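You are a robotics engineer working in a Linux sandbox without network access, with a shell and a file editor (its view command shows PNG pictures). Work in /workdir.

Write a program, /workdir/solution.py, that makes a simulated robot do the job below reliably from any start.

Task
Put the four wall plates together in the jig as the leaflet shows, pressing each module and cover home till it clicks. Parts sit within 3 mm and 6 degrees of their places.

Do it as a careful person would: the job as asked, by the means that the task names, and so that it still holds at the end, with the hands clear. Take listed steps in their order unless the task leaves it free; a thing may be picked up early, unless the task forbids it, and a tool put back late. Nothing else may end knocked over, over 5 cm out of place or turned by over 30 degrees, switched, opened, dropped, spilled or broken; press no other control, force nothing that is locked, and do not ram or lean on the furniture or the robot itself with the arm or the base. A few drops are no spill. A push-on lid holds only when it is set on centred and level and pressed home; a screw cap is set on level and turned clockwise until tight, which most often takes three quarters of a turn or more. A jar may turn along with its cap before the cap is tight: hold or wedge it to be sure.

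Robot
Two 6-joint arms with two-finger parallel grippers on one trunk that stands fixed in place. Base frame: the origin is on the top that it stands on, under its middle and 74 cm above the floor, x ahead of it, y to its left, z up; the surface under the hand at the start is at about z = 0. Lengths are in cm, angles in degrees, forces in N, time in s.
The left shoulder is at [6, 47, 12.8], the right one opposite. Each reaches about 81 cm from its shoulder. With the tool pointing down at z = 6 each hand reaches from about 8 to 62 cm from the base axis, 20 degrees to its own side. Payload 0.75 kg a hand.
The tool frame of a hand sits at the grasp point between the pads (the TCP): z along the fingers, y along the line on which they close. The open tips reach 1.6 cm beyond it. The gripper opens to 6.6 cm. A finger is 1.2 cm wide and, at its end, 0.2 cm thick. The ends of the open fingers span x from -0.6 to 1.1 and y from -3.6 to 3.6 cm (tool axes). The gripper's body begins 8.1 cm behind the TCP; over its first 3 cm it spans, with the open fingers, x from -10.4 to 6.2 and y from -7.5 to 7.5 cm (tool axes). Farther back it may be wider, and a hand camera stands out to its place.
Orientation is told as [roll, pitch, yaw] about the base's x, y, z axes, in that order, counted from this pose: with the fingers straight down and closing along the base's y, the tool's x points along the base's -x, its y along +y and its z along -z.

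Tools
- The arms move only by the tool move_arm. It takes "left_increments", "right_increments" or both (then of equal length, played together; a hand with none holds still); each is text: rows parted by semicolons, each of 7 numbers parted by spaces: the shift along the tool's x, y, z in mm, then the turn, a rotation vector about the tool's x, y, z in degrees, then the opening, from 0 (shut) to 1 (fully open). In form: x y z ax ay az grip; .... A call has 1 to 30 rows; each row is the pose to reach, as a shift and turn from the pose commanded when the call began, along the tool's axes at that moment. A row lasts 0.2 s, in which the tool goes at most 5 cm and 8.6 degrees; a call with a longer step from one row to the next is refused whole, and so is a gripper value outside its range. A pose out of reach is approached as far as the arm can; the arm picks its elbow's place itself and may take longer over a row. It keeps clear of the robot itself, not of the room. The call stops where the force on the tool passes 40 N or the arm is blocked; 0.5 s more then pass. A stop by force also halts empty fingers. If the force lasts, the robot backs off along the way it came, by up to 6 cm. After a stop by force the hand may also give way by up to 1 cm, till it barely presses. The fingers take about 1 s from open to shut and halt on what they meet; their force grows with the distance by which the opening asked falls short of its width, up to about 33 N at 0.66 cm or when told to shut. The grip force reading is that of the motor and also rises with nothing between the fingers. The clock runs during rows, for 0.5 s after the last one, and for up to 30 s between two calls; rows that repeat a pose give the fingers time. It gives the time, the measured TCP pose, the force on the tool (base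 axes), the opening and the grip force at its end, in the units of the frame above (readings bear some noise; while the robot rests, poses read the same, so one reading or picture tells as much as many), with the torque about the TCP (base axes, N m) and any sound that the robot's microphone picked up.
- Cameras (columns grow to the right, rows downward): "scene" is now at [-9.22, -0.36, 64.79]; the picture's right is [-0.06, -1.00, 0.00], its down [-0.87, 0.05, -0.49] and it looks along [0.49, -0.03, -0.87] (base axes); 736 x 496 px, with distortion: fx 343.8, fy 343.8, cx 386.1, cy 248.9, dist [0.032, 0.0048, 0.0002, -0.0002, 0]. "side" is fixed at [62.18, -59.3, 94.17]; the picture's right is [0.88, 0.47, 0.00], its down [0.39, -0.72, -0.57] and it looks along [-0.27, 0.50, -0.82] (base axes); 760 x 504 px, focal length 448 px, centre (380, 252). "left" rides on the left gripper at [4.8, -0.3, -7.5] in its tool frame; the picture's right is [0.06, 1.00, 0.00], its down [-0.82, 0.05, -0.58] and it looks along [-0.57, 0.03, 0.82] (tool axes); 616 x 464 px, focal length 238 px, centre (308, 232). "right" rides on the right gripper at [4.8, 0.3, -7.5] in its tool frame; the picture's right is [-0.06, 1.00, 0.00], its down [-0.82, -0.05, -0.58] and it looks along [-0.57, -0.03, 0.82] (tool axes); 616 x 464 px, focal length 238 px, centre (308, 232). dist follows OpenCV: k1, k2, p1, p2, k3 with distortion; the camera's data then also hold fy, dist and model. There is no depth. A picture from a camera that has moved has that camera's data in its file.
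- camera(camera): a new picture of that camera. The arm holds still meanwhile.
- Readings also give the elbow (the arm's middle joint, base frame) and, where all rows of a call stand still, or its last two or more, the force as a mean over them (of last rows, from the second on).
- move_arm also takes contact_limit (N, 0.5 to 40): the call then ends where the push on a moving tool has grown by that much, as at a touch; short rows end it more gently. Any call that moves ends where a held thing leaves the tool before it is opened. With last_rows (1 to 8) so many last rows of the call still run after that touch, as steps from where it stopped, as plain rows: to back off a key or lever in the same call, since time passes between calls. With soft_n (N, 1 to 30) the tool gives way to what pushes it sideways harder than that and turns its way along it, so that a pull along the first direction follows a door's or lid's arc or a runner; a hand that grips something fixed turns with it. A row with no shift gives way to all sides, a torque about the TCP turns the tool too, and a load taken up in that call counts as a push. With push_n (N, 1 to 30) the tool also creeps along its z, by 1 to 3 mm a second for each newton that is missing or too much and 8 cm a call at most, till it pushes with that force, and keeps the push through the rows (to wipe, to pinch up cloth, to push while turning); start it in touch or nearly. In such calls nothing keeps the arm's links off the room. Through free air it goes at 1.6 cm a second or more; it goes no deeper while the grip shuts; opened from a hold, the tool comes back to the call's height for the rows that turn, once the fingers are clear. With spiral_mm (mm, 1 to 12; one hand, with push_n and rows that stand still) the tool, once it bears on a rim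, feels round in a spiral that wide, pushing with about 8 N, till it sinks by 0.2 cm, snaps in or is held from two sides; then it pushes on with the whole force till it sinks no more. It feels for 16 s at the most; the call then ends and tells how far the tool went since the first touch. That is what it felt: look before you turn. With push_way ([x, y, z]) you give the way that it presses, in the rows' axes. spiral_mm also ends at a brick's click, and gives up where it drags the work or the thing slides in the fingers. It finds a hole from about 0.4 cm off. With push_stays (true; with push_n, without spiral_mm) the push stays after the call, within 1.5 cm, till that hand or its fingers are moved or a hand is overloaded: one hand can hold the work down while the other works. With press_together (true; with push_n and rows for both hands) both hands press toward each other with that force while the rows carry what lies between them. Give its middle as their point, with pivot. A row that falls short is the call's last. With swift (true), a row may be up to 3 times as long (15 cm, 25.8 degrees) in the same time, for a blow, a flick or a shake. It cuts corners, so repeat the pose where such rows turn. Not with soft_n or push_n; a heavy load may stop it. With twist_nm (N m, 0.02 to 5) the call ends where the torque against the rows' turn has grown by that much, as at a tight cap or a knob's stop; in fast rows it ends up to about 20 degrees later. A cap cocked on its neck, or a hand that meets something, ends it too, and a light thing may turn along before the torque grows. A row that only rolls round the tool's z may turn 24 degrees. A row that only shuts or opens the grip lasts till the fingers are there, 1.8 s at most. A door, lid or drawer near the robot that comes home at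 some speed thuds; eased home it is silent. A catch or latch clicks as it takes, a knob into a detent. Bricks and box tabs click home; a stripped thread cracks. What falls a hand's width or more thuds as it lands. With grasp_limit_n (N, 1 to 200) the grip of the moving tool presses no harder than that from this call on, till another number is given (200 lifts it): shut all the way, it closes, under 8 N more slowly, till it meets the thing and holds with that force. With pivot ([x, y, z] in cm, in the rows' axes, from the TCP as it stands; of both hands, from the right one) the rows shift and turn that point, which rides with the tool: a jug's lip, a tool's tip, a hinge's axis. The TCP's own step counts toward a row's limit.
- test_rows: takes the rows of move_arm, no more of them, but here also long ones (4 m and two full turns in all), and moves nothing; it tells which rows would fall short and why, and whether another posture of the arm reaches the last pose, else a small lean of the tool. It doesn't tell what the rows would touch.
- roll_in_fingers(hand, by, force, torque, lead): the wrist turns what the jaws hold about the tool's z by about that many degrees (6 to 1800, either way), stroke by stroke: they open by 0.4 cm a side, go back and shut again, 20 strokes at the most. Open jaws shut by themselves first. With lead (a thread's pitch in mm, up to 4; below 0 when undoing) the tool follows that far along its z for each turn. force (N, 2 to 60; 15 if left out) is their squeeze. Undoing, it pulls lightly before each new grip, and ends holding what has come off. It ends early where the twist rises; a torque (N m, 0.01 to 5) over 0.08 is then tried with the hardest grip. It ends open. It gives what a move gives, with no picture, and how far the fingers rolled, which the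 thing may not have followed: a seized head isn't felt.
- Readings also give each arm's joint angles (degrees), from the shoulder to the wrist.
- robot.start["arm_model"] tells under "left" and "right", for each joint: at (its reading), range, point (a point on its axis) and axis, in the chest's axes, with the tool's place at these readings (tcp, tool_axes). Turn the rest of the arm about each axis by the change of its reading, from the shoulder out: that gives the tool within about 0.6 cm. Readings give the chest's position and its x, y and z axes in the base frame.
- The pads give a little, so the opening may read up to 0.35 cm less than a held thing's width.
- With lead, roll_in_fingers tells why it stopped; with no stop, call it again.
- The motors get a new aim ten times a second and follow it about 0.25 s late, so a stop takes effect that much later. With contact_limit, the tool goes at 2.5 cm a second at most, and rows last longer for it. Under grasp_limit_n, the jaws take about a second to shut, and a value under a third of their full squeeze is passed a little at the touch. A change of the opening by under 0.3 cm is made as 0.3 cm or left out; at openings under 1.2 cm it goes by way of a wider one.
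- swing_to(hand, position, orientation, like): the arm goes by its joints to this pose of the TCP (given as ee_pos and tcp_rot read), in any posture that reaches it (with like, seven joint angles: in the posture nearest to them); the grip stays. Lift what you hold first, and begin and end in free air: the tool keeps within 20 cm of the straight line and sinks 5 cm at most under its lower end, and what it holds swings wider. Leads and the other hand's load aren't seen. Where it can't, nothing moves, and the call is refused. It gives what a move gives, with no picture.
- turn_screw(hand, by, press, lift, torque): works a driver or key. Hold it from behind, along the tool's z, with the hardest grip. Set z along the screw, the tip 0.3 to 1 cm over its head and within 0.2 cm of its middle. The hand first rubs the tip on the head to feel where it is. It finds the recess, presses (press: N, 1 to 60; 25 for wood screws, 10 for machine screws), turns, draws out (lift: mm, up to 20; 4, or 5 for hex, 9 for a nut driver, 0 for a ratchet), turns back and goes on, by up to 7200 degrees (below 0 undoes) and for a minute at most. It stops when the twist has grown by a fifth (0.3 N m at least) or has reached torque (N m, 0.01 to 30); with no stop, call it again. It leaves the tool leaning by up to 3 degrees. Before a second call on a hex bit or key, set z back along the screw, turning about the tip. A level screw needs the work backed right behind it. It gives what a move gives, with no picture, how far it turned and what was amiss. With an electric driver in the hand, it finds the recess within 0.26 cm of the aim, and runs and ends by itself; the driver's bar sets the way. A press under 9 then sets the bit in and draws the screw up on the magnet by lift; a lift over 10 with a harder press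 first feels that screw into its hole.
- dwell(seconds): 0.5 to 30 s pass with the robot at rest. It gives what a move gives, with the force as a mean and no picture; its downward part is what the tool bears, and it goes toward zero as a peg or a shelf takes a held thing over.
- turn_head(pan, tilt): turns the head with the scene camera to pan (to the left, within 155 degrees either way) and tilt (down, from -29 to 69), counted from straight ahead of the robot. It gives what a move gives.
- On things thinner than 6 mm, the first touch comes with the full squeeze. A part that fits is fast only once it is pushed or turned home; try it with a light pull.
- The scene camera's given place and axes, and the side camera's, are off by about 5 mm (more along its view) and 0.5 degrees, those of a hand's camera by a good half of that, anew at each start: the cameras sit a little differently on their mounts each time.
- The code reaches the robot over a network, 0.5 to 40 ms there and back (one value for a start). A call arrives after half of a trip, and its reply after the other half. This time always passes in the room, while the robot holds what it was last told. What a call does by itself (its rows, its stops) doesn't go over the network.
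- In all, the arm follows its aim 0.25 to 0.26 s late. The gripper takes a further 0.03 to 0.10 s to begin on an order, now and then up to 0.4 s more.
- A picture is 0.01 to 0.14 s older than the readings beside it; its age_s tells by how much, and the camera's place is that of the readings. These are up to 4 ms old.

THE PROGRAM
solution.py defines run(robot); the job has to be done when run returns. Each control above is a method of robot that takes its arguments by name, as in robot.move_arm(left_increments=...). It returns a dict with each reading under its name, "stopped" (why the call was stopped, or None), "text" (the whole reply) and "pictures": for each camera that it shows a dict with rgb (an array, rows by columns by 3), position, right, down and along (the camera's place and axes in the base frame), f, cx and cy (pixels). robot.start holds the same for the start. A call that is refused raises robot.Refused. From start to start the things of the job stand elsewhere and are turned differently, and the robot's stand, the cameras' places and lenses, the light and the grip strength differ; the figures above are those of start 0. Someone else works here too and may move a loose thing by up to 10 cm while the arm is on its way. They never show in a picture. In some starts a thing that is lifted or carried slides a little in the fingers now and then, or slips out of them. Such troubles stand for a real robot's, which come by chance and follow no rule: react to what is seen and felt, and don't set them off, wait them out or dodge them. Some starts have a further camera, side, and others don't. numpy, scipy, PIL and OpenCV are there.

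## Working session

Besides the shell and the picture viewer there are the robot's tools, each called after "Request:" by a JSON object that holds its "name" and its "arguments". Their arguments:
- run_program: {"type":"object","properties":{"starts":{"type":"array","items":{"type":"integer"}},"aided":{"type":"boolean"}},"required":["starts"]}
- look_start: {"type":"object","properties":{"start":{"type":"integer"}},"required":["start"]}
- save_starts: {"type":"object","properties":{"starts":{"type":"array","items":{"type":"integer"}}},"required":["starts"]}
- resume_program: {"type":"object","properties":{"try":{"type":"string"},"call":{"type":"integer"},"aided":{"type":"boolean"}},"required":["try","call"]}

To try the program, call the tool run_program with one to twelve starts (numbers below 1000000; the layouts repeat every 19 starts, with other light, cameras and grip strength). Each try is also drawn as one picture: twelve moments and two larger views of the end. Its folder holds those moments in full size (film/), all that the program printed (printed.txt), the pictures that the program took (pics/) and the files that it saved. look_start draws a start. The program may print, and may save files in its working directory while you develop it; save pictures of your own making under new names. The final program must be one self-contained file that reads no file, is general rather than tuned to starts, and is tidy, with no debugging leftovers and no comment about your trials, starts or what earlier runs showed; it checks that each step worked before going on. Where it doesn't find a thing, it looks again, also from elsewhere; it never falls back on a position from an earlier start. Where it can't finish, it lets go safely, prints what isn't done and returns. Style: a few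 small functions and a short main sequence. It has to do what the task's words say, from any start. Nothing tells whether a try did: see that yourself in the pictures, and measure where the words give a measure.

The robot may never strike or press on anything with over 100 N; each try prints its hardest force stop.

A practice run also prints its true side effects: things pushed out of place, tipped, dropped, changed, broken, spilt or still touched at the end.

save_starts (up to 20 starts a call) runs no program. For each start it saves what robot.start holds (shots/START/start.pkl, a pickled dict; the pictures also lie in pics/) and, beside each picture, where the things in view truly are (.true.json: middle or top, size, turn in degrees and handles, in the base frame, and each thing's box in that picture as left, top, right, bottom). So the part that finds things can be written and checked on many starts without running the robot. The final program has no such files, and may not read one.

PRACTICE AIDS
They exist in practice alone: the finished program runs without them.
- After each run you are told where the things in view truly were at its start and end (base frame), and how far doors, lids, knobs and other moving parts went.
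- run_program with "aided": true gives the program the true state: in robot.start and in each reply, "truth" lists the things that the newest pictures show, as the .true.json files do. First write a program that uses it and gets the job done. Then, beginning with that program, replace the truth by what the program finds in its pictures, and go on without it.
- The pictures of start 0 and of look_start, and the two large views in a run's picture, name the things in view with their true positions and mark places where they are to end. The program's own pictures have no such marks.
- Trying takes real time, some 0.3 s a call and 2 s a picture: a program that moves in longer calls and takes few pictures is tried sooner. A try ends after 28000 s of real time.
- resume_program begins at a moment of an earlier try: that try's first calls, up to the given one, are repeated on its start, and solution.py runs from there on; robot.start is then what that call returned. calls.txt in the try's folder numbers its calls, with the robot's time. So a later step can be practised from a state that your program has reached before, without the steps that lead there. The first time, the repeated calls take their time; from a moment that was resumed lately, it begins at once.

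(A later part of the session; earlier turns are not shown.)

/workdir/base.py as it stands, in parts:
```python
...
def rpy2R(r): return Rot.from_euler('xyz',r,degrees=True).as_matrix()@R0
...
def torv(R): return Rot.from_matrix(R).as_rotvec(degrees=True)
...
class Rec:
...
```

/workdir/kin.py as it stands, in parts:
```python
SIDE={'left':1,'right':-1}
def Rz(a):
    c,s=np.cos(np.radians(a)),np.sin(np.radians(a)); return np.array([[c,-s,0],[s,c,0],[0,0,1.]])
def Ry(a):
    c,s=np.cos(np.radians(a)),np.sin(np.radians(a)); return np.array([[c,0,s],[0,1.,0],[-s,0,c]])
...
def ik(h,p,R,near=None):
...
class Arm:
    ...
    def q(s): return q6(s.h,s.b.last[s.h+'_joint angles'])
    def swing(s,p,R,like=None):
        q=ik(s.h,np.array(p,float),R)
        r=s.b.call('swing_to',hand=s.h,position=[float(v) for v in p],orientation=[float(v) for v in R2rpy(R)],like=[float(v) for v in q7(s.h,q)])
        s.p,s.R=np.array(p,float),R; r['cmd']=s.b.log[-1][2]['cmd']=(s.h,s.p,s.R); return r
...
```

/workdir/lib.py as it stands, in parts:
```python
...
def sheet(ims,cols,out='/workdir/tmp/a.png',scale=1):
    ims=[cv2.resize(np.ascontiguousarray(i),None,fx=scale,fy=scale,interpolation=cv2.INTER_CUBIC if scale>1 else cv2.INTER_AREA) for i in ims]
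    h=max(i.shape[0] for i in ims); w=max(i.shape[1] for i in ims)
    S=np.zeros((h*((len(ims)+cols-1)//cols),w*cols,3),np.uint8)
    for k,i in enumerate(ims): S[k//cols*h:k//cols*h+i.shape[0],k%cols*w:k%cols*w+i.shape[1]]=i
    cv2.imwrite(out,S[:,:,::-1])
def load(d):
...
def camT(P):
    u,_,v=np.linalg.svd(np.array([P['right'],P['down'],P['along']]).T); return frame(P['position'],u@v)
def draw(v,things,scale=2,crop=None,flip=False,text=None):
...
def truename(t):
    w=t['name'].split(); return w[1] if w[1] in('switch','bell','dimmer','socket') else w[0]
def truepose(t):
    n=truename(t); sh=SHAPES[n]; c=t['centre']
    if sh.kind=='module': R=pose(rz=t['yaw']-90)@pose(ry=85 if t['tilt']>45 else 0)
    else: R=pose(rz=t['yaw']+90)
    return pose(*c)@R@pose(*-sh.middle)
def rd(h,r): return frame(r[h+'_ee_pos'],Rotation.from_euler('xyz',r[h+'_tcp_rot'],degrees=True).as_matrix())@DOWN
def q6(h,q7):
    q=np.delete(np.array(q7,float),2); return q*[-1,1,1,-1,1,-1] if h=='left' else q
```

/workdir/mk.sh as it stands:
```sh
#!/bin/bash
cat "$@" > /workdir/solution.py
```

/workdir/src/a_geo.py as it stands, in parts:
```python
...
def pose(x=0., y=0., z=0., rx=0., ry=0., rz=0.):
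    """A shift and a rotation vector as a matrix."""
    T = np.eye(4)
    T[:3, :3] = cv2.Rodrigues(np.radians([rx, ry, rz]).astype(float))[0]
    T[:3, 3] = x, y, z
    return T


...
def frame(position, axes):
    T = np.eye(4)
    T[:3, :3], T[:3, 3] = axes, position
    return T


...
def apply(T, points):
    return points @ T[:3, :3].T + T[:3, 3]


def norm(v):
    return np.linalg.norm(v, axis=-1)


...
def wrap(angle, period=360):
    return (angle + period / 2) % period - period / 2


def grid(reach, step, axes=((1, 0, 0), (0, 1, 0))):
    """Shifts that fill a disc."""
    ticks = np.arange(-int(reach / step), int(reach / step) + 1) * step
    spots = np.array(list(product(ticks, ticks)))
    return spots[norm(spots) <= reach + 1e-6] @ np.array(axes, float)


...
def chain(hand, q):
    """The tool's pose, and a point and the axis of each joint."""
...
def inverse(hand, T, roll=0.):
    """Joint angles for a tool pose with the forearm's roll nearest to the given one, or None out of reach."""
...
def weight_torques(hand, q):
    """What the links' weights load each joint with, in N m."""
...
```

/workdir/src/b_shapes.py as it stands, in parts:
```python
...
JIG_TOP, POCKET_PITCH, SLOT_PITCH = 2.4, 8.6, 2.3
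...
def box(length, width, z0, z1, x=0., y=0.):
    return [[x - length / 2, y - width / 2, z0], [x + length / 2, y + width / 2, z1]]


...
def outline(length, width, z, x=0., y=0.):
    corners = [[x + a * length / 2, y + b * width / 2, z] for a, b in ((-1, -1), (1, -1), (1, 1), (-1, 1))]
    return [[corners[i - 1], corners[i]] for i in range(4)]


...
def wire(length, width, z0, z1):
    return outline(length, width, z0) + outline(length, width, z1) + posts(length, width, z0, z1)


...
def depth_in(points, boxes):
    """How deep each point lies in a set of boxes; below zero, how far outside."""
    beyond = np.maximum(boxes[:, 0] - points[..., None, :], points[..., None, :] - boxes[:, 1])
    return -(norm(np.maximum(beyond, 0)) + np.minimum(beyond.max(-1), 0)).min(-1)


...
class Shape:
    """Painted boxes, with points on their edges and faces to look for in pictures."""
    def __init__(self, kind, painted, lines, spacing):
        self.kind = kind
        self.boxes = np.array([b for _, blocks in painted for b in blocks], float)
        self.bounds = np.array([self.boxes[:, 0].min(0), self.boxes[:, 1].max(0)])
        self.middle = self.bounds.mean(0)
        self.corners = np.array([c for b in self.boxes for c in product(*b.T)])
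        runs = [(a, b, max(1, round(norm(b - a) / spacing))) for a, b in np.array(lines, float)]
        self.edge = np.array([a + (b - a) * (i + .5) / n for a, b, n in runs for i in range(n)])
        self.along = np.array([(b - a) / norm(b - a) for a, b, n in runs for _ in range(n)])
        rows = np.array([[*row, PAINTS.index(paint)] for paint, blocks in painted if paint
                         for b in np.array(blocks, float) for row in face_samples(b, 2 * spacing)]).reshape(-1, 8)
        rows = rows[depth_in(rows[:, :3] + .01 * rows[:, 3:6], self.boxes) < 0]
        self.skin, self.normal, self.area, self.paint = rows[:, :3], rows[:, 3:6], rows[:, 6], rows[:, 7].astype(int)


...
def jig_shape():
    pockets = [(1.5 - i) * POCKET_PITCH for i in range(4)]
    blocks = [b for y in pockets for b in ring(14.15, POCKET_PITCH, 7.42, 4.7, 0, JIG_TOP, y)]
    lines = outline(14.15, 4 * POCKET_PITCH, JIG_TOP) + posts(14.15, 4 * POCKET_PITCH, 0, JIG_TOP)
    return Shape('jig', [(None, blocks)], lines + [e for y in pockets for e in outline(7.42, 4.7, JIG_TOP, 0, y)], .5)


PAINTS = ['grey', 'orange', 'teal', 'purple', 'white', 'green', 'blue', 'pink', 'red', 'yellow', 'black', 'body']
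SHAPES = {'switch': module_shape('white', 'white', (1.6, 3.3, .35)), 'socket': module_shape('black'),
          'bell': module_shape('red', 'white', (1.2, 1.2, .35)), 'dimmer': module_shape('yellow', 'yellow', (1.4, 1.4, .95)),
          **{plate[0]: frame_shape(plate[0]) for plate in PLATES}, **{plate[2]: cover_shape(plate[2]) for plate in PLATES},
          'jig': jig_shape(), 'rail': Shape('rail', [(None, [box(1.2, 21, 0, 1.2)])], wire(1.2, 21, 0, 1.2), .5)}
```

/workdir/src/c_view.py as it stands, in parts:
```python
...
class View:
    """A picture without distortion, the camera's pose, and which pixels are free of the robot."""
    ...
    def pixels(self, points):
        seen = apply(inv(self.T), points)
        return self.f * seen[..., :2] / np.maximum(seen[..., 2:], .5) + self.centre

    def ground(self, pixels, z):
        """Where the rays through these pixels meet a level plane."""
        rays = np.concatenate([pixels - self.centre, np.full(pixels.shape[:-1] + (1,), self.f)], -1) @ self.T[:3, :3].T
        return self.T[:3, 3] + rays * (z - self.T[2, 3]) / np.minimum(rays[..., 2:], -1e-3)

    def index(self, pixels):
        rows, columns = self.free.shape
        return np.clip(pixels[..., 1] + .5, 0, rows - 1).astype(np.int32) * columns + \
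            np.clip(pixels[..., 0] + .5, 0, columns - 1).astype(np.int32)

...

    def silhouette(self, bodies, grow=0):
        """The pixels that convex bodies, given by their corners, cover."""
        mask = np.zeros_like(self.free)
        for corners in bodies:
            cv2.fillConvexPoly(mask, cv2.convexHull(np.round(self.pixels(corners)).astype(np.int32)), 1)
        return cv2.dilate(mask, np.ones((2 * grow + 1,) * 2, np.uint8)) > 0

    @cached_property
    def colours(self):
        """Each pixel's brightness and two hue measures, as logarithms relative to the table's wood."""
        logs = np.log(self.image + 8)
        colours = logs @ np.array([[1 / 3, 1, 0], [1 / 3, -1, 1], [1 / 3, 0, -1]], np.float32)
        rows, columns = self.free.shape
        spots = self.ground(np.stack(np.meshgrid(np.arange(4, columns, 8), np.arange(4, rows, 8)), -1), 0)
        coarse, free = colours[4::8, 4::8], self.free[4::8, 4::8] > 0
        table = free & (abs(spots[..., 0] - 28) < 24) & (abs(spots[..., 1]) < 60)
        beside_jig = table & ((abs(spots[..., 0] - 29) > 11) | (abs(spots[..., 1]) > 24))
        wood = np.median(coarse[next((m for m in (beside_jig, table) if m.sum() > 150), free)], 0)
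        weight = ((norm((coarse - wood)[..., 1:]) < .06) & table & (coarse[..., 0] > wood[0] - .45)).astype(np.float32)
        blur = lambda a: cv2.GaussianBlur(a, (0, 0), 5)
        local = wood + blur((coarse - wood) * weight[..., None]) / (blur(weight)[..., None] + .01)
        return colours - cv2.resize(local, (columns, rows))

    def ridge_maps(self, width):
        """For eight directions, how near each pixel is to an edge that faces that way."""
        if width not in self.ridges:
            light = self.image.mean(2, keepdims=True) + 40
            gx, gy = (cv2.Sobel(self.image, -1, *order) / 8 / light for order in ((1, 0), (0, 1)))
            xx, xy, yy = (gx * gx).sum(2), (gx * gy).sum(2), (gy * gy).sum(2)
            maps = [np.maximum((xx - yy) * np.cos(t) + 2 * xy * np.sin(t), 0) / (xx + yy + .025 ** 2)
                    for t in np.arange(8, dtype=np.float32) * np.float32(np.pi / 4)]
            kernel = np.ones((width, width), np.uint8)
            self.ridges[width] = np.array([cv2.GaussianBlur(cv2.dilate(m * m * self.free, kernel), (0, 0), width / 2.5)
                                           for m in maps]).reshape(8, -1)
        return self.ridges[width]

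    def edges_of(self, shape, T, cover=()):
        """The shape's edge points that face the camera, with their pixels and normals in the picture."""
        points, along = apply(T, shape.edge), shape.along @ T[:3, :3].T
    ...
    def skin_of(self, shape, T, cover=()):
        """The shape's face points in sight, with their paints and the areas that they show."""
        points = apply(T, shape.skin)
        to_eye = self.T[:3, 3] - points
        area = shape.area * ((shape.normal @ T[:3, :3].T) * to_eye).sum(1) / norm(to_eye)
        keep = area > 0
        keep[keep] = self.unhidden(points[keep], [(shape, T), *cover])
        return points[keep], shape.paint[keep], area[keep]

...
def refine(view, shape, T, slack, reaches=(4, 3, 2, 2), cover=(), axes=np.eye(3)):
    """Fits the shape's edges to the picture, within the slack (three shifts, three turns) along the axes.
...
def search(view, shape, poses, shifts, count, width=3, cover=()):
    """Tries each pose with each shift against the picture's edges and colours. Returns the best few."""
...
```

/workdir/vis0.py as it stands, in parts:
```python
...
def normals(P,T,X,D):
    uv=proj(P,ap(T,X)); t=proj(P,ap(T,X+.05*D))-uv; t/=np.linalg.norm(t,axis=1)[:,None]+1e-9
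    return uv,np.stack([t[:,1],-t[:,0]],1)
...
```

View /workdir/tmp/a.png

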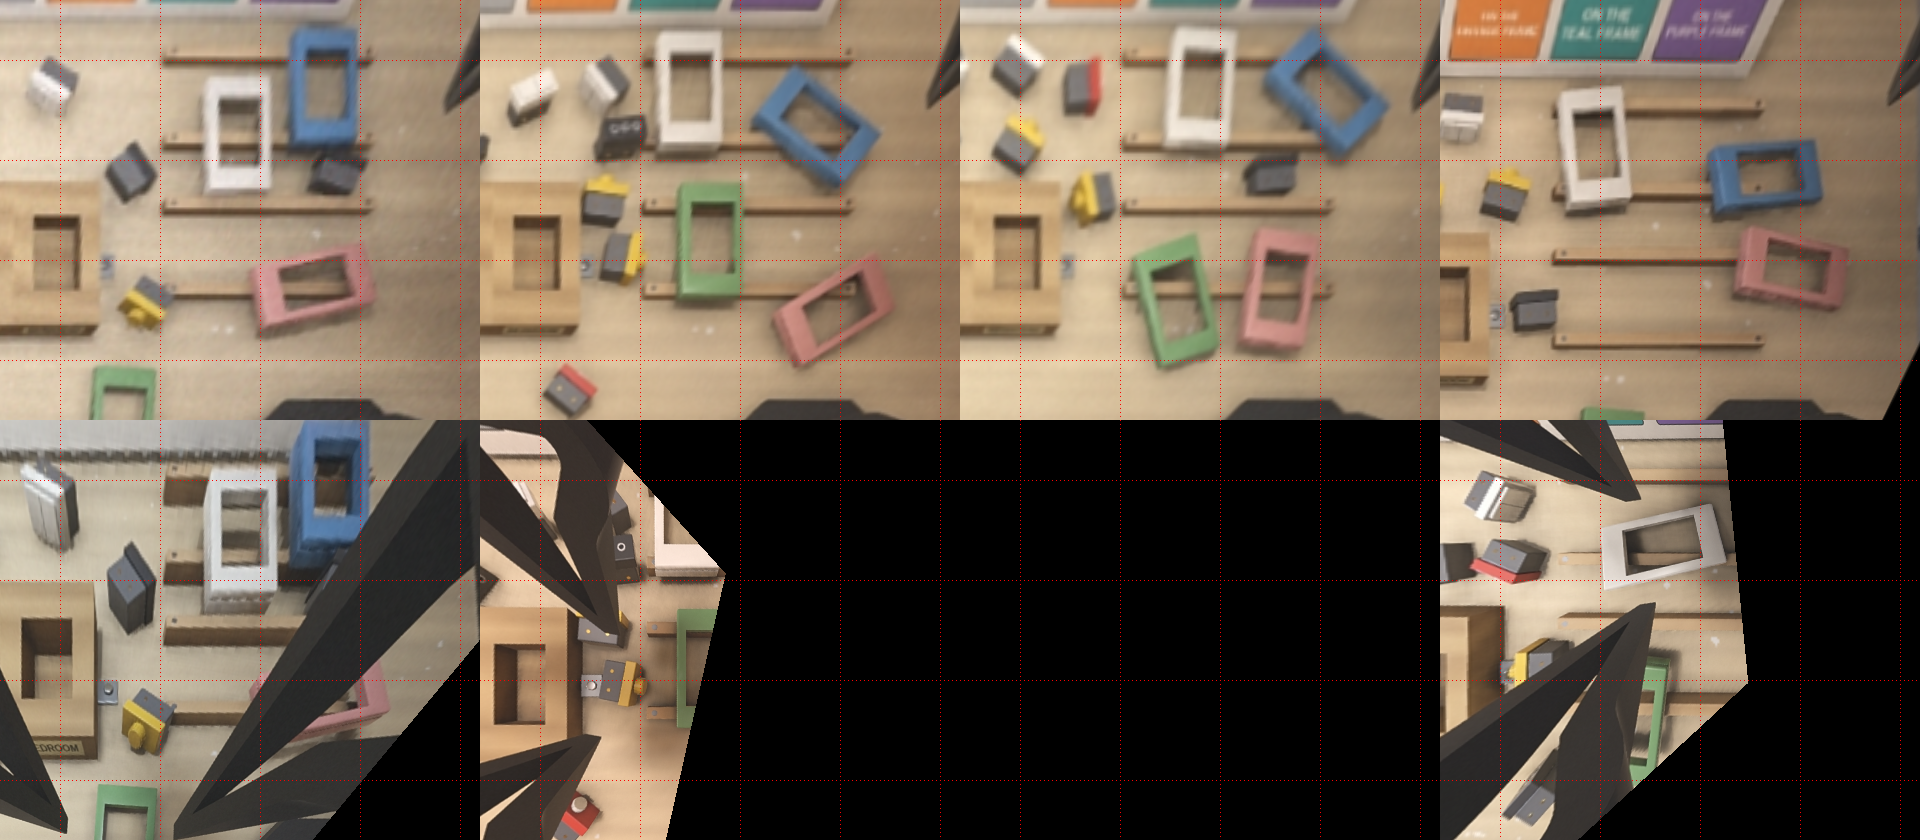

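```bash
cd /workdir; python3 - <<'E'
s=open('src/b_shapes.py').read()
s=s.replace('''PAINTS = ['grey', 'orange', 'teal', 'purple', 'white', 'green', 'blue', 'pink', 'red', 'yellow', 'black', 'body']
''','''def bench_shape():
    """The jig with its two tabs and the four rails beside it."""
    jig, rails = jig_shape(), [box(1.1, 20.7, 0, 1.2, x, -34.1) for x in (-2.7, 5.7, 12.3, 20.7)]
    tabs = [box(2.4, 2, 0, .6, 0, s * 18.2) for s in (-1, 1)]
    lines = [np.array(e) + [x, -34.1, 0] for x in (-2.7, 5.7, 12.3, 20.7) for e in outline(1.1, 20.7, 1.2)]
    return Shape('bench', [(None, [*jig.boxes, *rails, *tabs])], jig.lines + lines, .5)


# Brightness and two hue measures of each paint against the table's wood: on a lit top, and on a side.
COLOURS = {'grey': ((-.1, -.085, -.155), (-.7, -.06, -.12)), 'orange': ((-.23, .33, .29), (-.75, .34, .15)),
           'teal': ((-.3, -.54, -.135), (-.85, -.33, -.1)), 'purple': ((-.24, .09, -.49), (-.75, .05, -.37)),
           'white': ((.25, -.07, -.125), (-.07, -.03, -.07)), 'green': ((-.14, -.29, .135), (-.5, -.2, .12)),
           'blue': ((-.11, -.355, -.38), (-.4, -.25, -.32)), 'pink': ((-.08, .2, -.12), (-.4, .2, -.07)),
           'red': ((-.38, .59, -.065), (-.6, .42, -.03)), 'yellow': ((-.08, .055, .48), (-.48, .11, .39)),
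           'black': ((-.68, -.055, -.145), (-.75, -.01, -.06)), 'body': ((-.34, -.07, -.155), (-.7, -.015, -.06))}
WOODS = [((0, .005, .01), (.15, .025, .04)), ((-.05, .045, .14), (.15, .03, .05)), ((-.55, .04, .07), (.3, .045, .09))]
PAINTS = list(COLOURS)
''').replace("""'jig': jig_shape(), 'rail': Shape('rail', [(None, [box(1.2, 21, 0, 1.2)])], wire(1.2, 21, 0, 1.2), .5)}""","""'jig': jig_shape(), 'bench': bench_shape()}""").replace("self.kind = kind\n","self.kind, self.lines = kind, lines\n")
open('src/b_shapes.py','w').write(s)
s=open('src/c_view.py').read()
s=s.replace('''    def ridge_maps(self, width):''','''    @cached_property
    def paint_maps(self):
        """For each paint, lit and on a side, from 1 where a pixel has that paint to -1 where it has not."""
        colours = self.colours.reshape(-1, 3)

        def density(mean, spread):
            distance = np.square(colours - np.float32(mean)) @ np.float32(1 / np.square(spread))
            return np.float32(1 / np.prod(spread)) / np.square(np.square(1 + distance / 6))

        other, maps = sum(density(*wood) for wood in WOODS) / 2 + 12, []
        for top, side in COLOURS.values():
            spread = .025 + .15 * abs(np.array(top[1:]) - [-.07, -.14])
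            lit = density(top, [.13, *spread])
            maps += [lit, density(side, [.25, *1.6 * spread]) + .15 * lit]
        return np.array([(m - other) / (m + other) * self.free.ravel() for m in maps])

    def explain(self, shape, T):
        """Takes the pixels that this thing accounts for out of the search for others."""
        covered = self.silhouette(apply(T, shape.corners).reshape(-1, 8, 3), 1).ravel()
        own = self.paint_maps[[2 * p + k for p in set(shape.paint) for k in (0, 1)]][:, covered].max(0) > -.5
        at = np.flatnonzero(covered)[own]
        self.paint_maps[:, at] = np.minimum(self.paint_maps[:, at], -.3)

    def ridge_maps(self, width):''').replace('''        area = shape.area * ((shape.normal @ T[:3, :3].T) * to_eye).sum(1) / norm(to_eye)
''','''        normals = shape.normal @ T[:3, :3].T
        area = shape.area * (normals * to_eye).sum(1) / norm(to_eye)
''').replace("return points[keep], shape.paint[keep], area[keep]","return points[keep], (2 * shape.paint + (normals[:, 2] < .85))[keep], area[keep]")
s+='''

def paint_match(view, shape, T, cover=()):
    points, paint, area = view.skin_of(shape, T, cover)
    return view.paint_maps[paint, view.index(view.pixels(points))] @ area / (area.sum() + 1e-6)


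def best_fit(view, shape, guesses, slack, reaches=(4, 3, 2, 2), cover=(), axes=np.eye(3)):
    """Refines each guess. Returns the best pose and its grade: up to 1 for edges, and up to 1 for colours."""
    fits = [refine(view, shape, T, slack, reaches, cover, axes) for T in guesses]
    return max(((T, met + (paint_match(view, shape, T, cover) if len(shape.skin) else 0)) for T, met in fits),
               key=lambda fit: fit[1])
'''
open('src/c_view.py','w').write(s)
E
cat > src/e_find.py <<'E'


# ---------------------------------------------------------------- finding the parts

# The ways in which each kind can rest, the usual ones first.
RESTS = {'module': [pose(ry=85), pose(), pose(ry=180), pose(rx=84)],
         'frame': [pose(), pose(ry=180), pose(rx=75)], 'cover': [pose(), pose(ry=180), pose(rx=90)]}
USUAL = {'module': 2, 'frame': 1, 'cover': 1}
WANTED = [name for plate in PLATES for name in (plate[0], *plate[1], plate[2])]


class Part:
    def __init__(self, name, T, grade=0.):
        self.name, self.shape, self.T, self.grade = name, SHAPES[name], T, grade
        self.seen_close = False

    @property
    def middle(self):
        return apply(self.T, self.shape.middle)


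def resting(shape, rest, x, y, z, yaw):
    """The pose with the shape's middle over (x, y) and its lowest corner at z."""
    turn = pose(rz=yaw) @ rest
    middle = apply(turn, shape.middle)
    return pose(x - middle[0], y - middle[1], z - apply(turn, shape.corners)[:, 2].min()) @ turn


def all_poses(view, shape, pixel, levels, rests, step=15):
    """The shape's resting poses that put its middle at this pixel."""
    poses = []
    for level, rest in product(levels, rests):
        height = apply(resting(shape, rest, 0, 0, level, 0), shape.middle)[2]
        x, y, _ = view.ground(pixel, height)
        poses += [resting(shape, rest, x, y, level, yaw) for yaw in range(0, 180 if abs(rest[2, 2]) > .9 else 360, step)]
    return poses


def levels_under(view, pixel, jig, kind):
    """Heights on which a thing seen at this pixel may rest."""
    x, y, _ = apply(inv(jig), view.ground(pixel, 3))
    if abs(x) < 7 and abs(y) < 17:
        return [JIG_TOP, JIG_TOP + .7]
    return [0, 1.2] if kind != 'module' and -8 < x < 26 and -50 < y < -19 else [0]


def peaks(view, paints, size, count, region):
    """Pixels round which these paints gather most, over a patch of this size."""
    rows = [2 * PAINTS.index(p) for p in paints]
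    amount = np.maximum(view.paint_maps[rows].max(0), 0).reshape(view.free.shape) * region
    radius = size * view.f / norm(view.T[:3, 3] - [30, 0, 0])
    amount, found = cv2.GaussianBlur(amount, (0, 0), radius / 2), []
    while len(found) < count and amount.max() > .06:
        found.append(np.array(np.unravel_index(amount.argmax(), amount.shape)[::-1], float))
        cv2.circle(amount, tuple(found[-1].astype(int)), int(1.1 * radius), 0, -1)
    return found


def fit_at(view, name, pixel, jig, rests, cover):
    """The best pose of a part round this pixel of a picture of the whole table."""
    shape = SHAPES[name]
    poses = all_poses(view, shape, pixel, levels_under(view, pixel, jig, shape.kind), rests, 15 if shape.kind == 'module' else 10)
    guesses = search(view, shape, poses, grid(1.8, .25) if shape.kind == 'module' else grid(4.5, .3), 3, 1, cover)
    tilt = 5 if shape.kind == 'cover' else .5
    return Part(name, *best_fit(view, shape, guesses, (.3, .3, .02, tilt, tilt, 6), (2, 2, 2), cover))


def overlap(a, b):
    return np.mean(depth_in(apply(inv(b.T) @ a.T, a.shape.skin), b.shape.bounds[None]) > 0)


def find_parts(view, jig, names, known, thorough=False):
    """Looks over the whole picture for these parts, given those that are known already."""
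    rows, columns = view.free.shape
    spots = view.ground(np.stack(np.meshgrid(np.arange(columns), np.arange(rows)), -1), 1.5)
    region = (spots[..., 0] > 2) & (spots[..., 0] < jig[0, 3] + 22.5) & (abs(spots[..., 1] - jig[1, 3]) < 64)
    cover, names, found = [(SHAPES['jig'], jig)], list(names), []
    for part in known:
        view.explain(part.shape, part.T)

    def accept(candidates):
        for part in sorted(candidates, key=lambda p: -p.grade):
            part.grade = best_fit(view, part.shape, [part.T], [.01] * 6, (2,), cover)[1]
            if part.name in names and part.grade > .75 and all(overlap(part, p) < .25 for p in known + found):
                names.remove(part.name)
                found.append(part)
                view.explain(part.shape, part.T)

    def candidates(name, paints, size, count):
        kind = SHAPES[name].kind
        return [fit_at(view, name, pixel, jig, RESTS[kind][:None if thorough else USUAL[kind]], cover)
                for pixel in peaks(view, paints, size, count, region)]

    for name in [n for n in names if SHAPES[n].kind != 'module']:
        accept(candidates(name, [name], 5, 5 if name in ('grey', 'white') else 1))
    for name, paints in (('bell', ['red']), ('dimmer', ['yellow']), ('switch', ['white']), ('socket', ['black', 'body'])):
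        if name in names:
            accept(candidates(name, paints, 2, names.count(name) + 4))
    return found


def mask_robot(view, tools):
    """Marks the pixels of the robot's feet, trunk and arms."""
    block = lambda *a: np.array(list(product(*np.array(box(*a)).T)))
    bodies = [block(21, 21, 0, 6, 3.5, 47 * side) for side in (1, -1)] + [block(14, 10, 0, 6, -4)]
    for T in tools:
        bodies += [apply(T, block(5, 8, -8, 2)), apply(T, block(18, 15, -22, -8, -2))]
    view.free[view.silhouette(bodies, 1)] = 0


def find_jig(view):
    bench = SHAPES['bench']
    guesses = search(view, bench, [pose(30, rz=yaw) for yaw in range(-12, 13, 2)], grid(15, .25), 3, 1)
    return best_fit(view, bench, guesses, (1, 1, .001, .01, .01, 3), (3, 2, 2))
E
cat > /tmp/s9.py <<'E'
import sys; sys.path.insert(0,'/workdir')
from lib import *
ims=[]; OUT={}
for k,s in enumerate(range(1901,1911)):
    S,log,V=load(f'runs/005_start{s}'); x=V[0]; v=View(x['pic'],camT(x['pic'])); mask_robot(v,[rd(h,x['read']) for h in SIDE]); t=time.time()
    jig,g=find_jig(v); P=find_parts(v,jig,WANTED,[]); OUT[s]=(jig,P); t=time.time()-t; errs=[]
    for tr in x['truth']:
        c=[p for p in P if p.name==truename(tr)]
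        if not c: errs.append((truename(tr),'missing')); continue
        p=min(c,key=lambda p:norm(p.middle-tr['centre'])); T=truepose(tr); a=min(norm(gap(p.T,T@U)[3:]) for U in(np.eye(4),HALF_TURN)); d=norm(p.middle-tr['centre'])
        if d>1.6 or a>15: errs.append((p.name,round(d,1),round(a)))
    print(s,'%.2f'%g,len(P),'%.1fs'%t,'low',[(p.name,round(float(p.grade),2)) for p in sorted(P,key=lambda p:p.grade)[:3]],errs)
    v.rgb=(v.rgb*(.5+.5*v.free[...,None])).astype(np.uint8)
    ims.append(draw(v,[(p.shape,p.T) for p in P]+[(SHAPES['bench'],jig,(0,0,255))],1.6,(80,140,680,380)))
sheet([ims[i] for i in(0,1,4,7,8,9)],2)
E
python3 /tmp/s9.py
```

```text
1901 0.82 20 5.3s low [('socket', 1.0), ('socket', 1.15), ('socket', 1.17)] [('grey', np.float64(33.9), 3), ('white', np.float64(1.8), 3), ('socket', np.float64(45.2), 45), ('socket', np.float64(87.3), 8), ('socket', np.float64(113.8), 29), ('blue', np.float64(2.0), 2)]
1902 0.78 20 5.5s low [('socket', 0.78), ('grey', 1.18), ('socket', 1.2)] [('grey', np.float64(26.7), 79), ('socket', np.float64(60.8), 98), ('socket', np.float64(58.4), 60), ('switch', np.float64(21.5), 42), ('socket', np.float64(20.9), 83), ('blue', np.float64(1.6), 1)]
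1903 0.80 20 5.2s low [('socket', 0.78), ('socket', 1.17), ('grey', 1.21)] [('grey', np.float64(113.2), 62), ('socket', np.float64(12.4), 98), ('socket', np.float64(15.5), 90), ('socket', np.float64(23.5), 111)]
1904 0.74 20 5.1s low [('socket', 0.89), ('socket', 0.94), ('socket', 0.99)] [('grey', np.float64(107.0), 52), ('socket', np.float64(72.6), 29), ('socket', np.float64(72.1), 113), ('socket', np.float64(90.3), 107)]
1905 0.81 20 5.1s low [('socket', 0.83), ('socket', 0.95), ('bell', 1.15)] [('grey', np.float64(28.1), 36), ('white', np.float64(3.0), 1), ('socket', np.float64(41.7), 87), ('green', np.float64(2.1), 4), ('socket', np.float64(17.1), 97), ('socket', np.float64(20.8), 91), ('blue', np.float64(3.2), 4)]
1906 0.74 20 5.8s low [('socket', 0.76), ('socket', 1.15), ('socket', 1.21)] [('white', np.float64(1.9), 9), ('socket', np.float64(33.1), 69), ('socket', np.float64(73.9), 170), ('socket', np.float64(70.9), 61)]
1907 0.66 19 5.6s low [('socket', 0.8), ('switch', 0.94), ('dimmer', 0.99)] [('grey', np.float64(101.7), 40), ('switch', np.float64(39.8), 120), ('switch', np.float64(53.6), 99), ('white', np.float64(1.7), 2), ('socket', np.float64(61.5), 158), ('green', np.float64(1.6), 1), ('socket', np.float64(37.4), 97), ('switch', np.float64(59.7), 85), ('socket', np.float64(45.7), 88), ('blue', np.float64(1.6), 3)]
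1908 0.74 19 5.3s low [('switch', 1.05), ('grey', 1.05), ('socket', 1.11)] [('grey', np.float64(103.4), 26), ('switch', np.float64(6.6), 11), ('bell', 'missing'), ('socket', np.float64(25.1), 161), ('socket', np.float64(19.3), 1), ('blue', np.float64(1.8), 0)]
1909 0.77 20 5.8s low [('bell', 1.5), ('dimmer', 1.57), ('dimmer', 1.63)] [('white', np.float64(1.9), 2)]
1910 0.73 20 5.7s low [('grey', 1.16), ('switch', 1.33), ('socket', 1.35)] [('grey', np.float64(103.0), 27), ('white', np.float64(2.1), 0), ('socket', np.float64(30.1), 34), ('socket', np.float64(19.2), 92), ('blue', np.float64(2.3), 1)]
```

View /workdir/tmp/a.png

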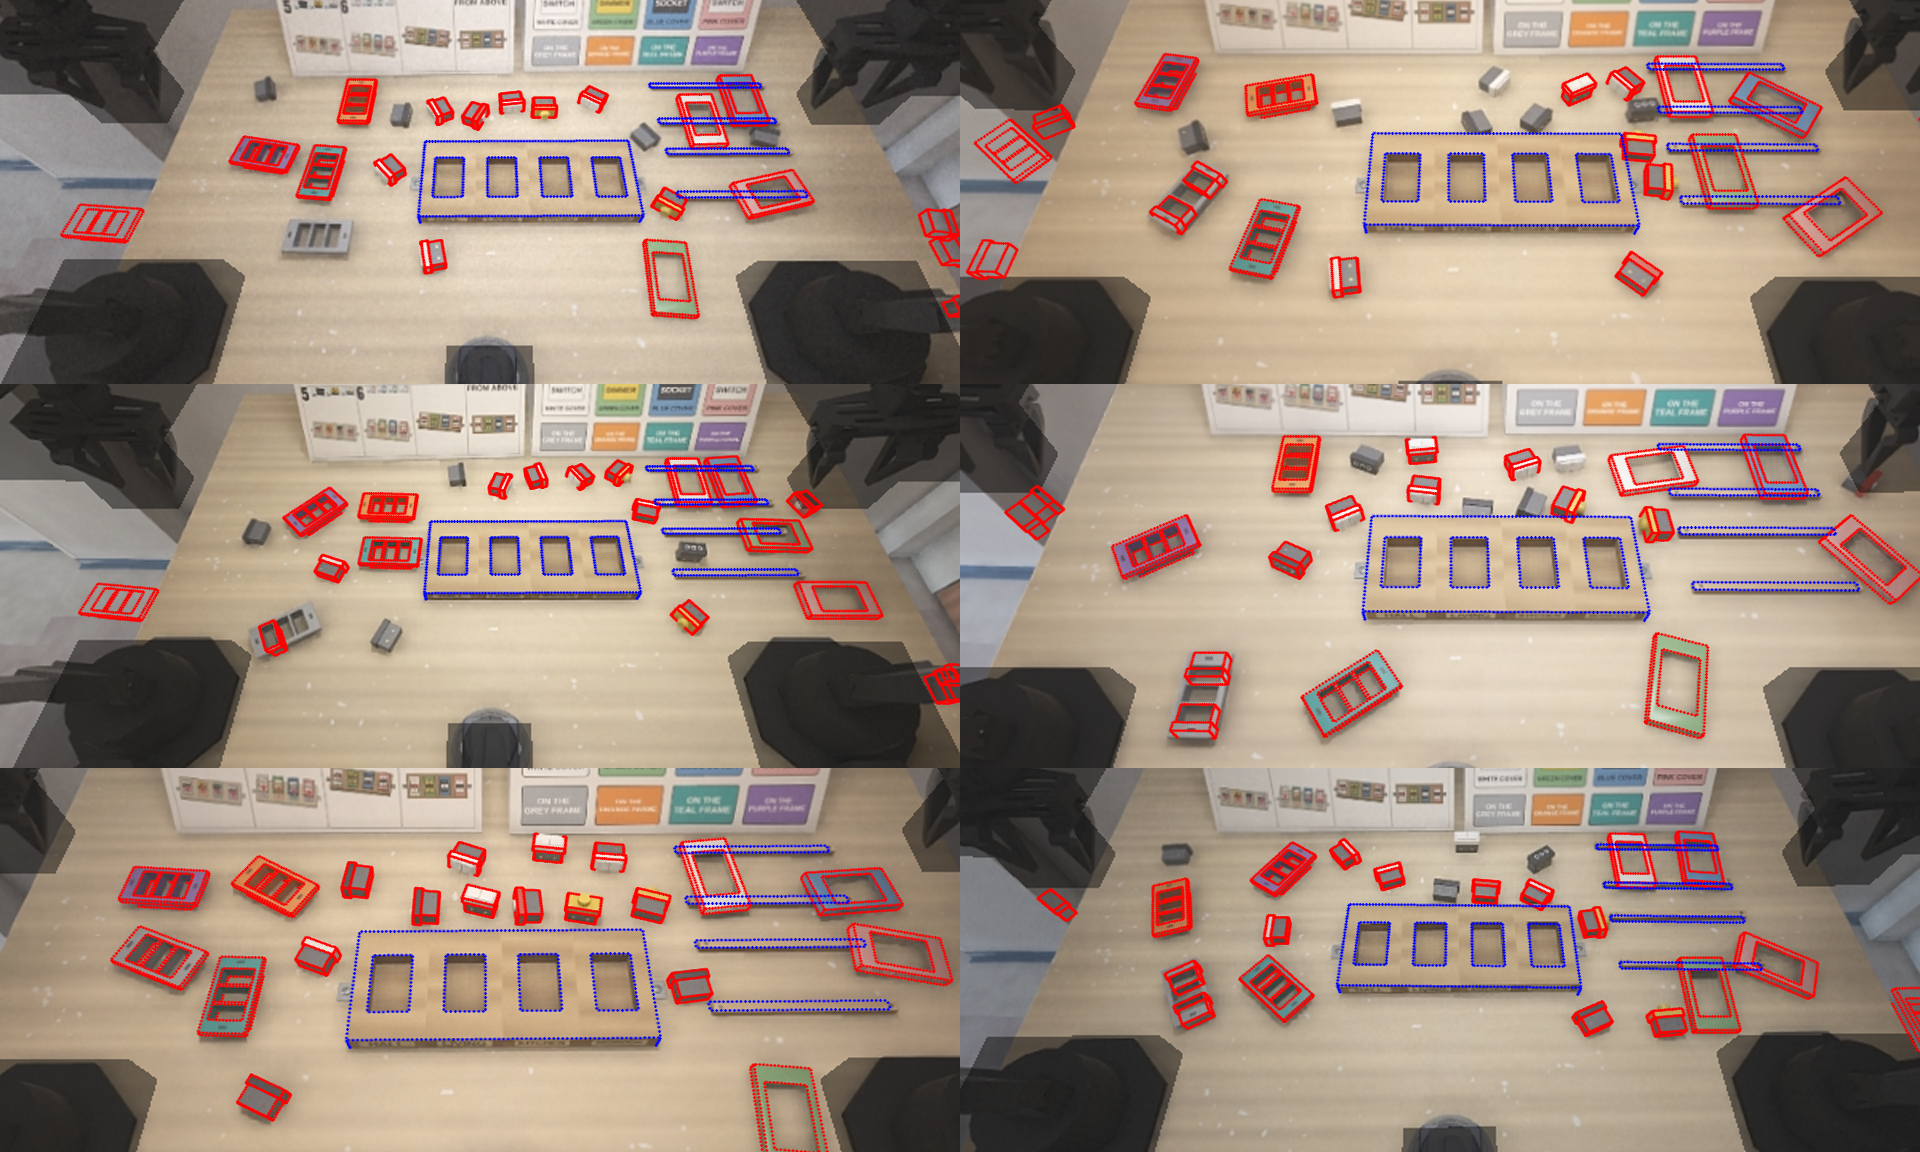

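```bash
cd /workdir; python3 - <<'E'
s=open('src/e_find.py').read()
s=s.replace('''def find_jig(view):''','''def mask_floor(view):
    """Marks the pixels beyond the table's wood."""
    wood = (norm(view.colours[..., 1:] - [.02, .04]) < .08) & (view.colours[..., 0] > -.8)
    count, labels, sizes, _ = cv2.connectedComponentsWithStats(cv2.erode(wood.astype(np.uint8), np.ones((5, 5))))
    table = cv2.convexHull(cv2.findNonZero((labels == 1 + sizes[1:, 4].argmax()).astype(np.uint8)))
    view.free &= cv2.dilate(cv2.fillConvexPoly(np.zeros_like(view.free), table, 1), np.ones((3, 3)))


def find_jig(view):''').replace(" & (abs(spots[..., 1] - jig[1, 3]) < 64)","")
s=s.replace('''    tilt = 5 if shape.kind == 'cover' else .5
    return Part(name, *best_fit(view, shape, guesses, (.3, .3, .02, tilt, tilt, 6), (2, 2, 2), cover))
''','''    tilt = 5 if shape.kind == 'cover' else .5
    return Part(name, *best_fit(view, shape, guesses, (.3, .3, .02, tilt, tilt, 6), (2, 2, 2), cover))


def settle(part, view, jig):
    """Slides a part that was seen from afar along its line of sight until it rests on the bench or the table."""
    ray = view.T[:3, 3] - part.middle
    for rise in np.arange(-1.5, 3, .1):
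        T = pose(*ray * rise / ray[2]) @ part.T
        skin = apply(inv(jig) @ T, part.shape.skin)
        if skin[:, 2].min() > -.05 and np.mean(depth_in(skin, SHAPES['bench'].boxes) > .15) < .015:
            part.T = T
            return
''').replace('''                view.explain(part.shape, part.T)

    def cand''','''                view.explain(part.shape, part.T)
                if part.shape.kind == 'cover':
                    settle(part, view, jig)

    def cand''')
open('src/e_find.py','w').write(s)
s=open('/tmp/s9.py').read()
s=s.replace("t=time.time()\n    jig,g=find_jig(v);","t=time.time(); mask_floor(v)\n    jig,g=find_jig(v); true=pose(round(jig[0,3]/5)*5,round((jig[1,3]+1.5)/5)*5-1.5); v.T=true@inv(jig)@v.T; jig=true; b=SHAPES['bench']; m=b.middle; b.middle=apply(inv(jig),v.T[:3,3]); T,_=refine(v,b,jig,(.5,.5,.6,.5,.5,.5),(2,2,2)); v.T=jig@inv(T)@v.T; b.middle=m;").replace("round(d,1)","round(float(d),1)").replace("d>1.6","d>.9")
s+="pickle.dump({s:(j,[(p.name,p.T) for p in P]) for s,(j,P) in OUT.items()},open('tmp/layouts.pkl','wb'))"
open('/tmp/s9.py','w').write(s)
E
python3 /tmp/s9.py
```

```text
1901 0.82 20 6.3s low [('bell', 1.35), ('dimmer', 1.36), ('switch', 1.48)] [('white', 1.0, 3)]
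1902 0.78 20 6.5s low [('switch', 1.32), ('socket', 1.36), ('socket', 1.46)] [('blue', 0.9, 0)]
1903 0.80 20 6.6s low [('dimmer', 1.38), ('dimmer', 1.4), ('bell', 1.44)] []
1904 0.74 20 6.4s low [('dimmer', 1.39), ('dimmer', 1.46), ('bell', 1.46)] []
1905 0.81 20 6.9s low [('bell', 1.15), ('dimmer', 1.39), ('socket', 1.43)] [('white', 0.9, 1)]
1906 0.74 20 6.7s low [('white', 1.32), ('dimmer', 1.51), ('bell', 1.52)] [('white', 1.4, 10), ('green', 1.4, 1), ('socket', 1.1, 1), ('socket', 1.0, 2), ('blue', 1.3, 6)]
1907 0.66 20 6.8s low [('dimmer', 1.04), ('bell', 1.06), ('switch', 1.38)] []
1908 0.74 19 6.0s low [('dimmer', 1.44), ('dimmer', 1.46), ('switch', 1.51)] [('bell', 'missing')]
1909 0.77 20 6.3s low [('bell', 1.5), ('dimmer', 1.56), ('dimmer', 1.61)] []
1910 0.73 20 6.4s low [('socket', 1.43), ('dimmer', 1.54), ('bell', 1.57)] [('orange', 1.0, 1), ('white', 1.0, 1), ('green', 1.0, 6), ('socket', 1.1, 2), ('blue', 1.8, 0)]
```

```bash
cd /workdir; sed -i 's/for e in outline(1.1, 20.7, 1.2)\]/for e in wire(1.1, 20.7, 0, 1.2)]/' src/b_shapes.py; python3 /tmp/s9.py | cut -d']' -f2; cat > /tmp/s10.py <<'E'
import sys; sys.path.insert(0,'/workdir')
from lib import *
rows=[]
for d in sorted(glob.glob('runs/00[345]_*')):
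    S,log=pickle.load(open(d+'/log.pkl','rb')); last=dict(S); prev={}
    for n,k,r in log:
        if 'cmd' in r and not r['stopped'] and 'reach' not in r['text'] and 'push_n' not in k:
            h,p,R=r['cmd']; q=q6(h,r[h+'_joint angles']); qc=inverse(h,frame(p,R),q[3]); 
            if qc is not None and h in prev and r[h+'_ee_pos'][2]>4.3 and not(d[5:8]=='004' and r['t']>55) and abs(q[4])>15:
                T,P,A=chain(h,q); F=np.array(r[h+'_wrist_force']); M=np.array(r[h+'_ft_torque']); tau=np.cross(A,T[:3,3]-P)@F/100+A@M
                rows.append(np.r_[wrap(q-qc),qc-prev[h],weight_torques(h,q),tau,n=='swing_to',int(d.split('start')[1])])
            prev[h]=qc if qc is not None else q
        last.update(r)
R=np.array(rows); print(len(R))
for sw in(1,0):
  print('swing' if sw else 'move')
  for j in range(6):
    Q=R[(R[:,24]==sw)&(abs(R[:,6+j])>(2 if j in(1,2) else .8))&(abs(R[:,j])<4)]; s=np.sign(Q[:,6+j]); g=Q[:,12+j]
    X=np.c_[np.ones(len(Q)),g,s,s*abs(g)]; c=np.linalg.solve(X.T@X+1e-3*np.eye(4),X.T@Q[:,j]); e=Q[:,j]-X@c
    X2=np.c_[np.ones(len(Q)),g,Q[:,18+j]]; c2=np.linalg.solve(X2.T@X2+1e-4*np.eye(3),X2.T@Q[:,j])
    print(j,len(Q),'1,g,s,s|g|',np.round(c,3).tolist(),'sd %.2f'%e.std(),'| 1,g,tau',np.round(c2,3).tolist(),'sd %.2f'%(Q[:,j]-X2@c2).std(), 'per start',np.array([(e*s)[Q[:,25]==k].mean() for k in range(1901,1911)]) if sw and j<3 else '')
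E
python3 /tmp/s10.py
```

```text
 [('white', 0.9, 2)
 [('blue', 1.2, 0)
 [
 [
 [('white', 0.9, 1)
 [
 [
 [('bell', 'missing')
 [
 [
674
swing
0 316 1,g,s,s|g| [-0.0, 0.0, -0.236, 0.0] sd 0.14 | 1,g,tau [0.0, 0.0, 0.351] sd 0.25 per start [ 0.01  0.05 -0.06 -0.02  0.04  0.03 -0.05 -0.02  0.01  0.01]
1 334 1,g,s,s|g| [0.127, 0.152, -0.199, -0.079] sd 0.12 | 1,g,tau [0.84, 0.024, -0.32] sd 0.49 per start [ 0.02  0.02 -0.01  0.    0.02 -0.02 -0.02 -0.02 -0.01  0.  ]
2 339 1,g,s,s|g| [-0.162, 0.217, -0.51, -0.003] sd 0.18 | 1,g,tau [-0.256, 0.222, 0.169] sd 0.22 per start [ 0.03 -0.03 -0.02  0.06  0.08 -0.05 -0.04  0.03 -0.02 -0.01]
3 60 1,g,s,s|g| [-0.019, 0.785, -0.176, 0.18] sd 0.26 | 1,g,tau [-0.016, 0.829, -0.287] sd 0.29 per start 
4 328 1,g,s,s|g| [0.036, 1.041, -0.109, 0.252] sd 0.19 | 1,g,tau [0.052, 1.083, -0.025] sd 0.20 per start 
5 337 1,g,s,s|g| [0.024, 5.553, -0.403, -1.787] sd 0.21 | 1,g,tau [0.014, 32.017, 3.699] sd 0.20 per start 
move
0 103 1,g,s,s|g| [0.012, 0.0, -0.198, 0.0] sd 0.14 | 1,g,tau [0.015, 0.0, 0.185] sd 0.23 per start 
1 66 1,g,s,s|g| [0.065, 0.149, -0.17, -0.096] sd 0.17 | 1,g,tau [0.991, -0.024, 0.142] sd 0.72 per start 
2 108 1,g,s,s|g| [-1.026, 0.525, -0.8, 0.081] sd 0.32 | 1,g,tau [-0.708, 0.404, 0.233] sd 0.36 per start 
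3 72 1,g,s,s|g| [-0.012, 1.765, -0.255, 0.26] sd 0.30 | 1,g,tau [0.003, 2.319, 0.156] sd 0.38 per start 
4 140 1,g,s,s|g| [-0.041, 0.349, -0.182, 0.326] sd 0.23 | 1,g,tau [-0.038, 0.502, -0.049] sd 0.28 per start 
5 102 1,g,s,s|g| [0.053, 7.494, -0.361, -0.773] sd 0.25 | 1,g,tau [0.054, 25.292, 3.305] sd 0.27 per start 
```

```bash
cd /workdir; grep -n -m3 -i -A3 'row' runs/002_start0/printed.txt | cut -c1-500 | head -20; grep -n -m2 -i 'itself\|trunk' runs/003_start0/printed.txt | cut -c1-600; grep -n test_rows old/e*.py | cut -c1-400; python3 -c "
import json
for t in json.load(open('shots/0/pics/000_scene.true.json'))['things']: print(t['name'],t['size'],end='; ')"
```

```text
old/e2.py:31:                r=robot.test_rows(right_increments=b.rows(Rr.R.T@(p-Rr.p),torv(Rr.R.T@R),1,1))
grey module frame [5.2, 9.8, 2.0]; orange module frame [5.2, 9.8, 2.0]; teal module frame [5.2, 9.8, 2.0]; purple module frame [5.2, 9.8, 2.0]; white switch module [4.2, 2.2, 3.4]; red bell module [4.2, 2.2, 3.4]; white switch module [4.2, 2.2, 3.4]; white cover plate [6.0, 11.0, 1.2]; yellow dimmer module [4.2, 2.2, 4.0]; black socket module [4.2, 2.2, 3.1]; yellow dimmer module [4.2, 2.2, 4.0]; green cover plate [6.0, 11.0, 1.2]; black socket module [4.2, 2.2, 3.1]; white switch module [4.2, 2.2, 3.4]; black socket module [4.2, 2.2, 3.1]; blue cover plate [6.0, 11.0, 1.2]; 
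```

```bash
cd /workdir; sed -n 26,38p old/e2.py | cut -c1-250; tail -n 12 runs/003_start0/printed.txt | cut -c1-420
```

```text
          for y in (-20,-10,-5,0,5,10):
            out=[]
            for x in (8,12,15,18,21,24):
                p=np.array([x,y,4.]); R=rpy2R([0,0,yaw])
                if ik('right',p,R) is None: out.append('far'); continue
                r=robot.test_rows(right_increments=b.rows(Rr.R.T@(p-Rr.p),torv(Rr.R.T@R),1,1))
                out.append('BODY' if 'body' in r['text'] else 'short' if 'short' in r['text'] else 'ok')
                if x==12 and y in(-20,0) and yaw==0: print(r['text'],r.keys())
            print(yaw,y,out)
    finally: b.save()
160 -20 ['BODY', 'BODY', 'ok', 'ok', 'ok', 'ok']
160 -10 ['BODY', 'BODY', 'ok', 'ok', 'ok', 'ok']
160 -5 ['BODY', 'BODY', 'BODY', 'ok', 'ok', 'ok']
160 0 ['BODY', 'BODY', 'BODY', 'ok', 'ok', 'ok']
160 5 ['BODY', 'BODY', 'BODY', 'ok', 'ok', 'ok']
160 10 ['BODY', 'BODY', 'BODY', 'BODY', 'ok', 'far']
-60 -20 ['BODY', 'BODY', 'ok', 'ok', 'ok', 'ok']
-60 -10 ['BODY', 'BODY', 'ok', 'ok', 'ok', 'ok']
-60 -5 ['BODY', 'BODY', 'BODY', 'ok', 'ok', 'ok']
-60 0 ['BODY', 'BODY', 'BODY', 'ok', 'ok', 'ok']
-60 5 ['BODY', 'BODY', 'BODY', 'ok', 'ok', 'ok']
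-60 10 ['BODY', 'BODY', 'BODY', 'BODY', 'ok', 'far']
```

```bash
cd /workdir; grep -m2 -B1 -A1 "dict_keys" runs/003_start0/printed.txt | cut -c1-700; cat > e5.py <<'E'
def run(robot):
    b=Rec(robot); a=Arm(b,'right'); a.swing([28,-30,10],rpy2R([0,0,0])); Arm(b,'left').swing([26,48,32],rpy2R([0,0,0])); rng=np.random.default_rng(int(robot.start['pictures']['scene']['f']*10)); out=[]
    while len(out)<450:
        p=np.array([rng.uniform(4,30),rng.uniform(-50,20),rng.choice([2,2,4,9])]); t=rng.choice([0,15,30,45,55]); R=Rz(rng.uniform(-180,180))@Ry(t*(1 if t>30 else rng.choice([-1,1])))@rpy2R([0,0,0])
        q=ik('right',p,R); w=p-20*R[:,2]
        if q is None or w[0]>26 or w[0]<2: continue
        r=robot.test_rows(right_increments=b.rows(a.R.T@(p-a.p),torv(a.R.T@R),1,1)); out.append((p,R,r['text']))
    pickle.dump(out,open('keep.pkl','wb'))
E
./mk.sh base.py kin.py e5.py
```

```text
right hand would fall short: row 1 (row 1: the arm would meet the robot's body; short by 0.4 cm and 0.0 degrees; no clear posture reaches the last pose from here; it does with the tool turned by [-11.0, 11.0, 0.0] degrees about the base axes) dict_keys(['stopped', 'text', 'right hand would fall short', 'truth', 'pictures'])
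0 -20 ['BODY', 'BODY', 'ok', 'ok', 'ok', 'ok']
--
0 -5 ['BODY', 'BODY', 'BODY', 'ok', 'ok', 'ok']
right hand would fall short: row 1 (row 1: the arm would meet the robot's body; short by 6.1 cm and 0.0 degrees; no clear posture reaches the last pose from here; it does with the tool turned by [0.0, 15.0, 0.0] degrees about the base axes) dict_keys(['stopped', 'text', 'right hand would fall short', 'truth', 'pictures'])
0 0 ['BODY', 'BODY', 'BODY', 'ok', 'ok', 'ok']
```

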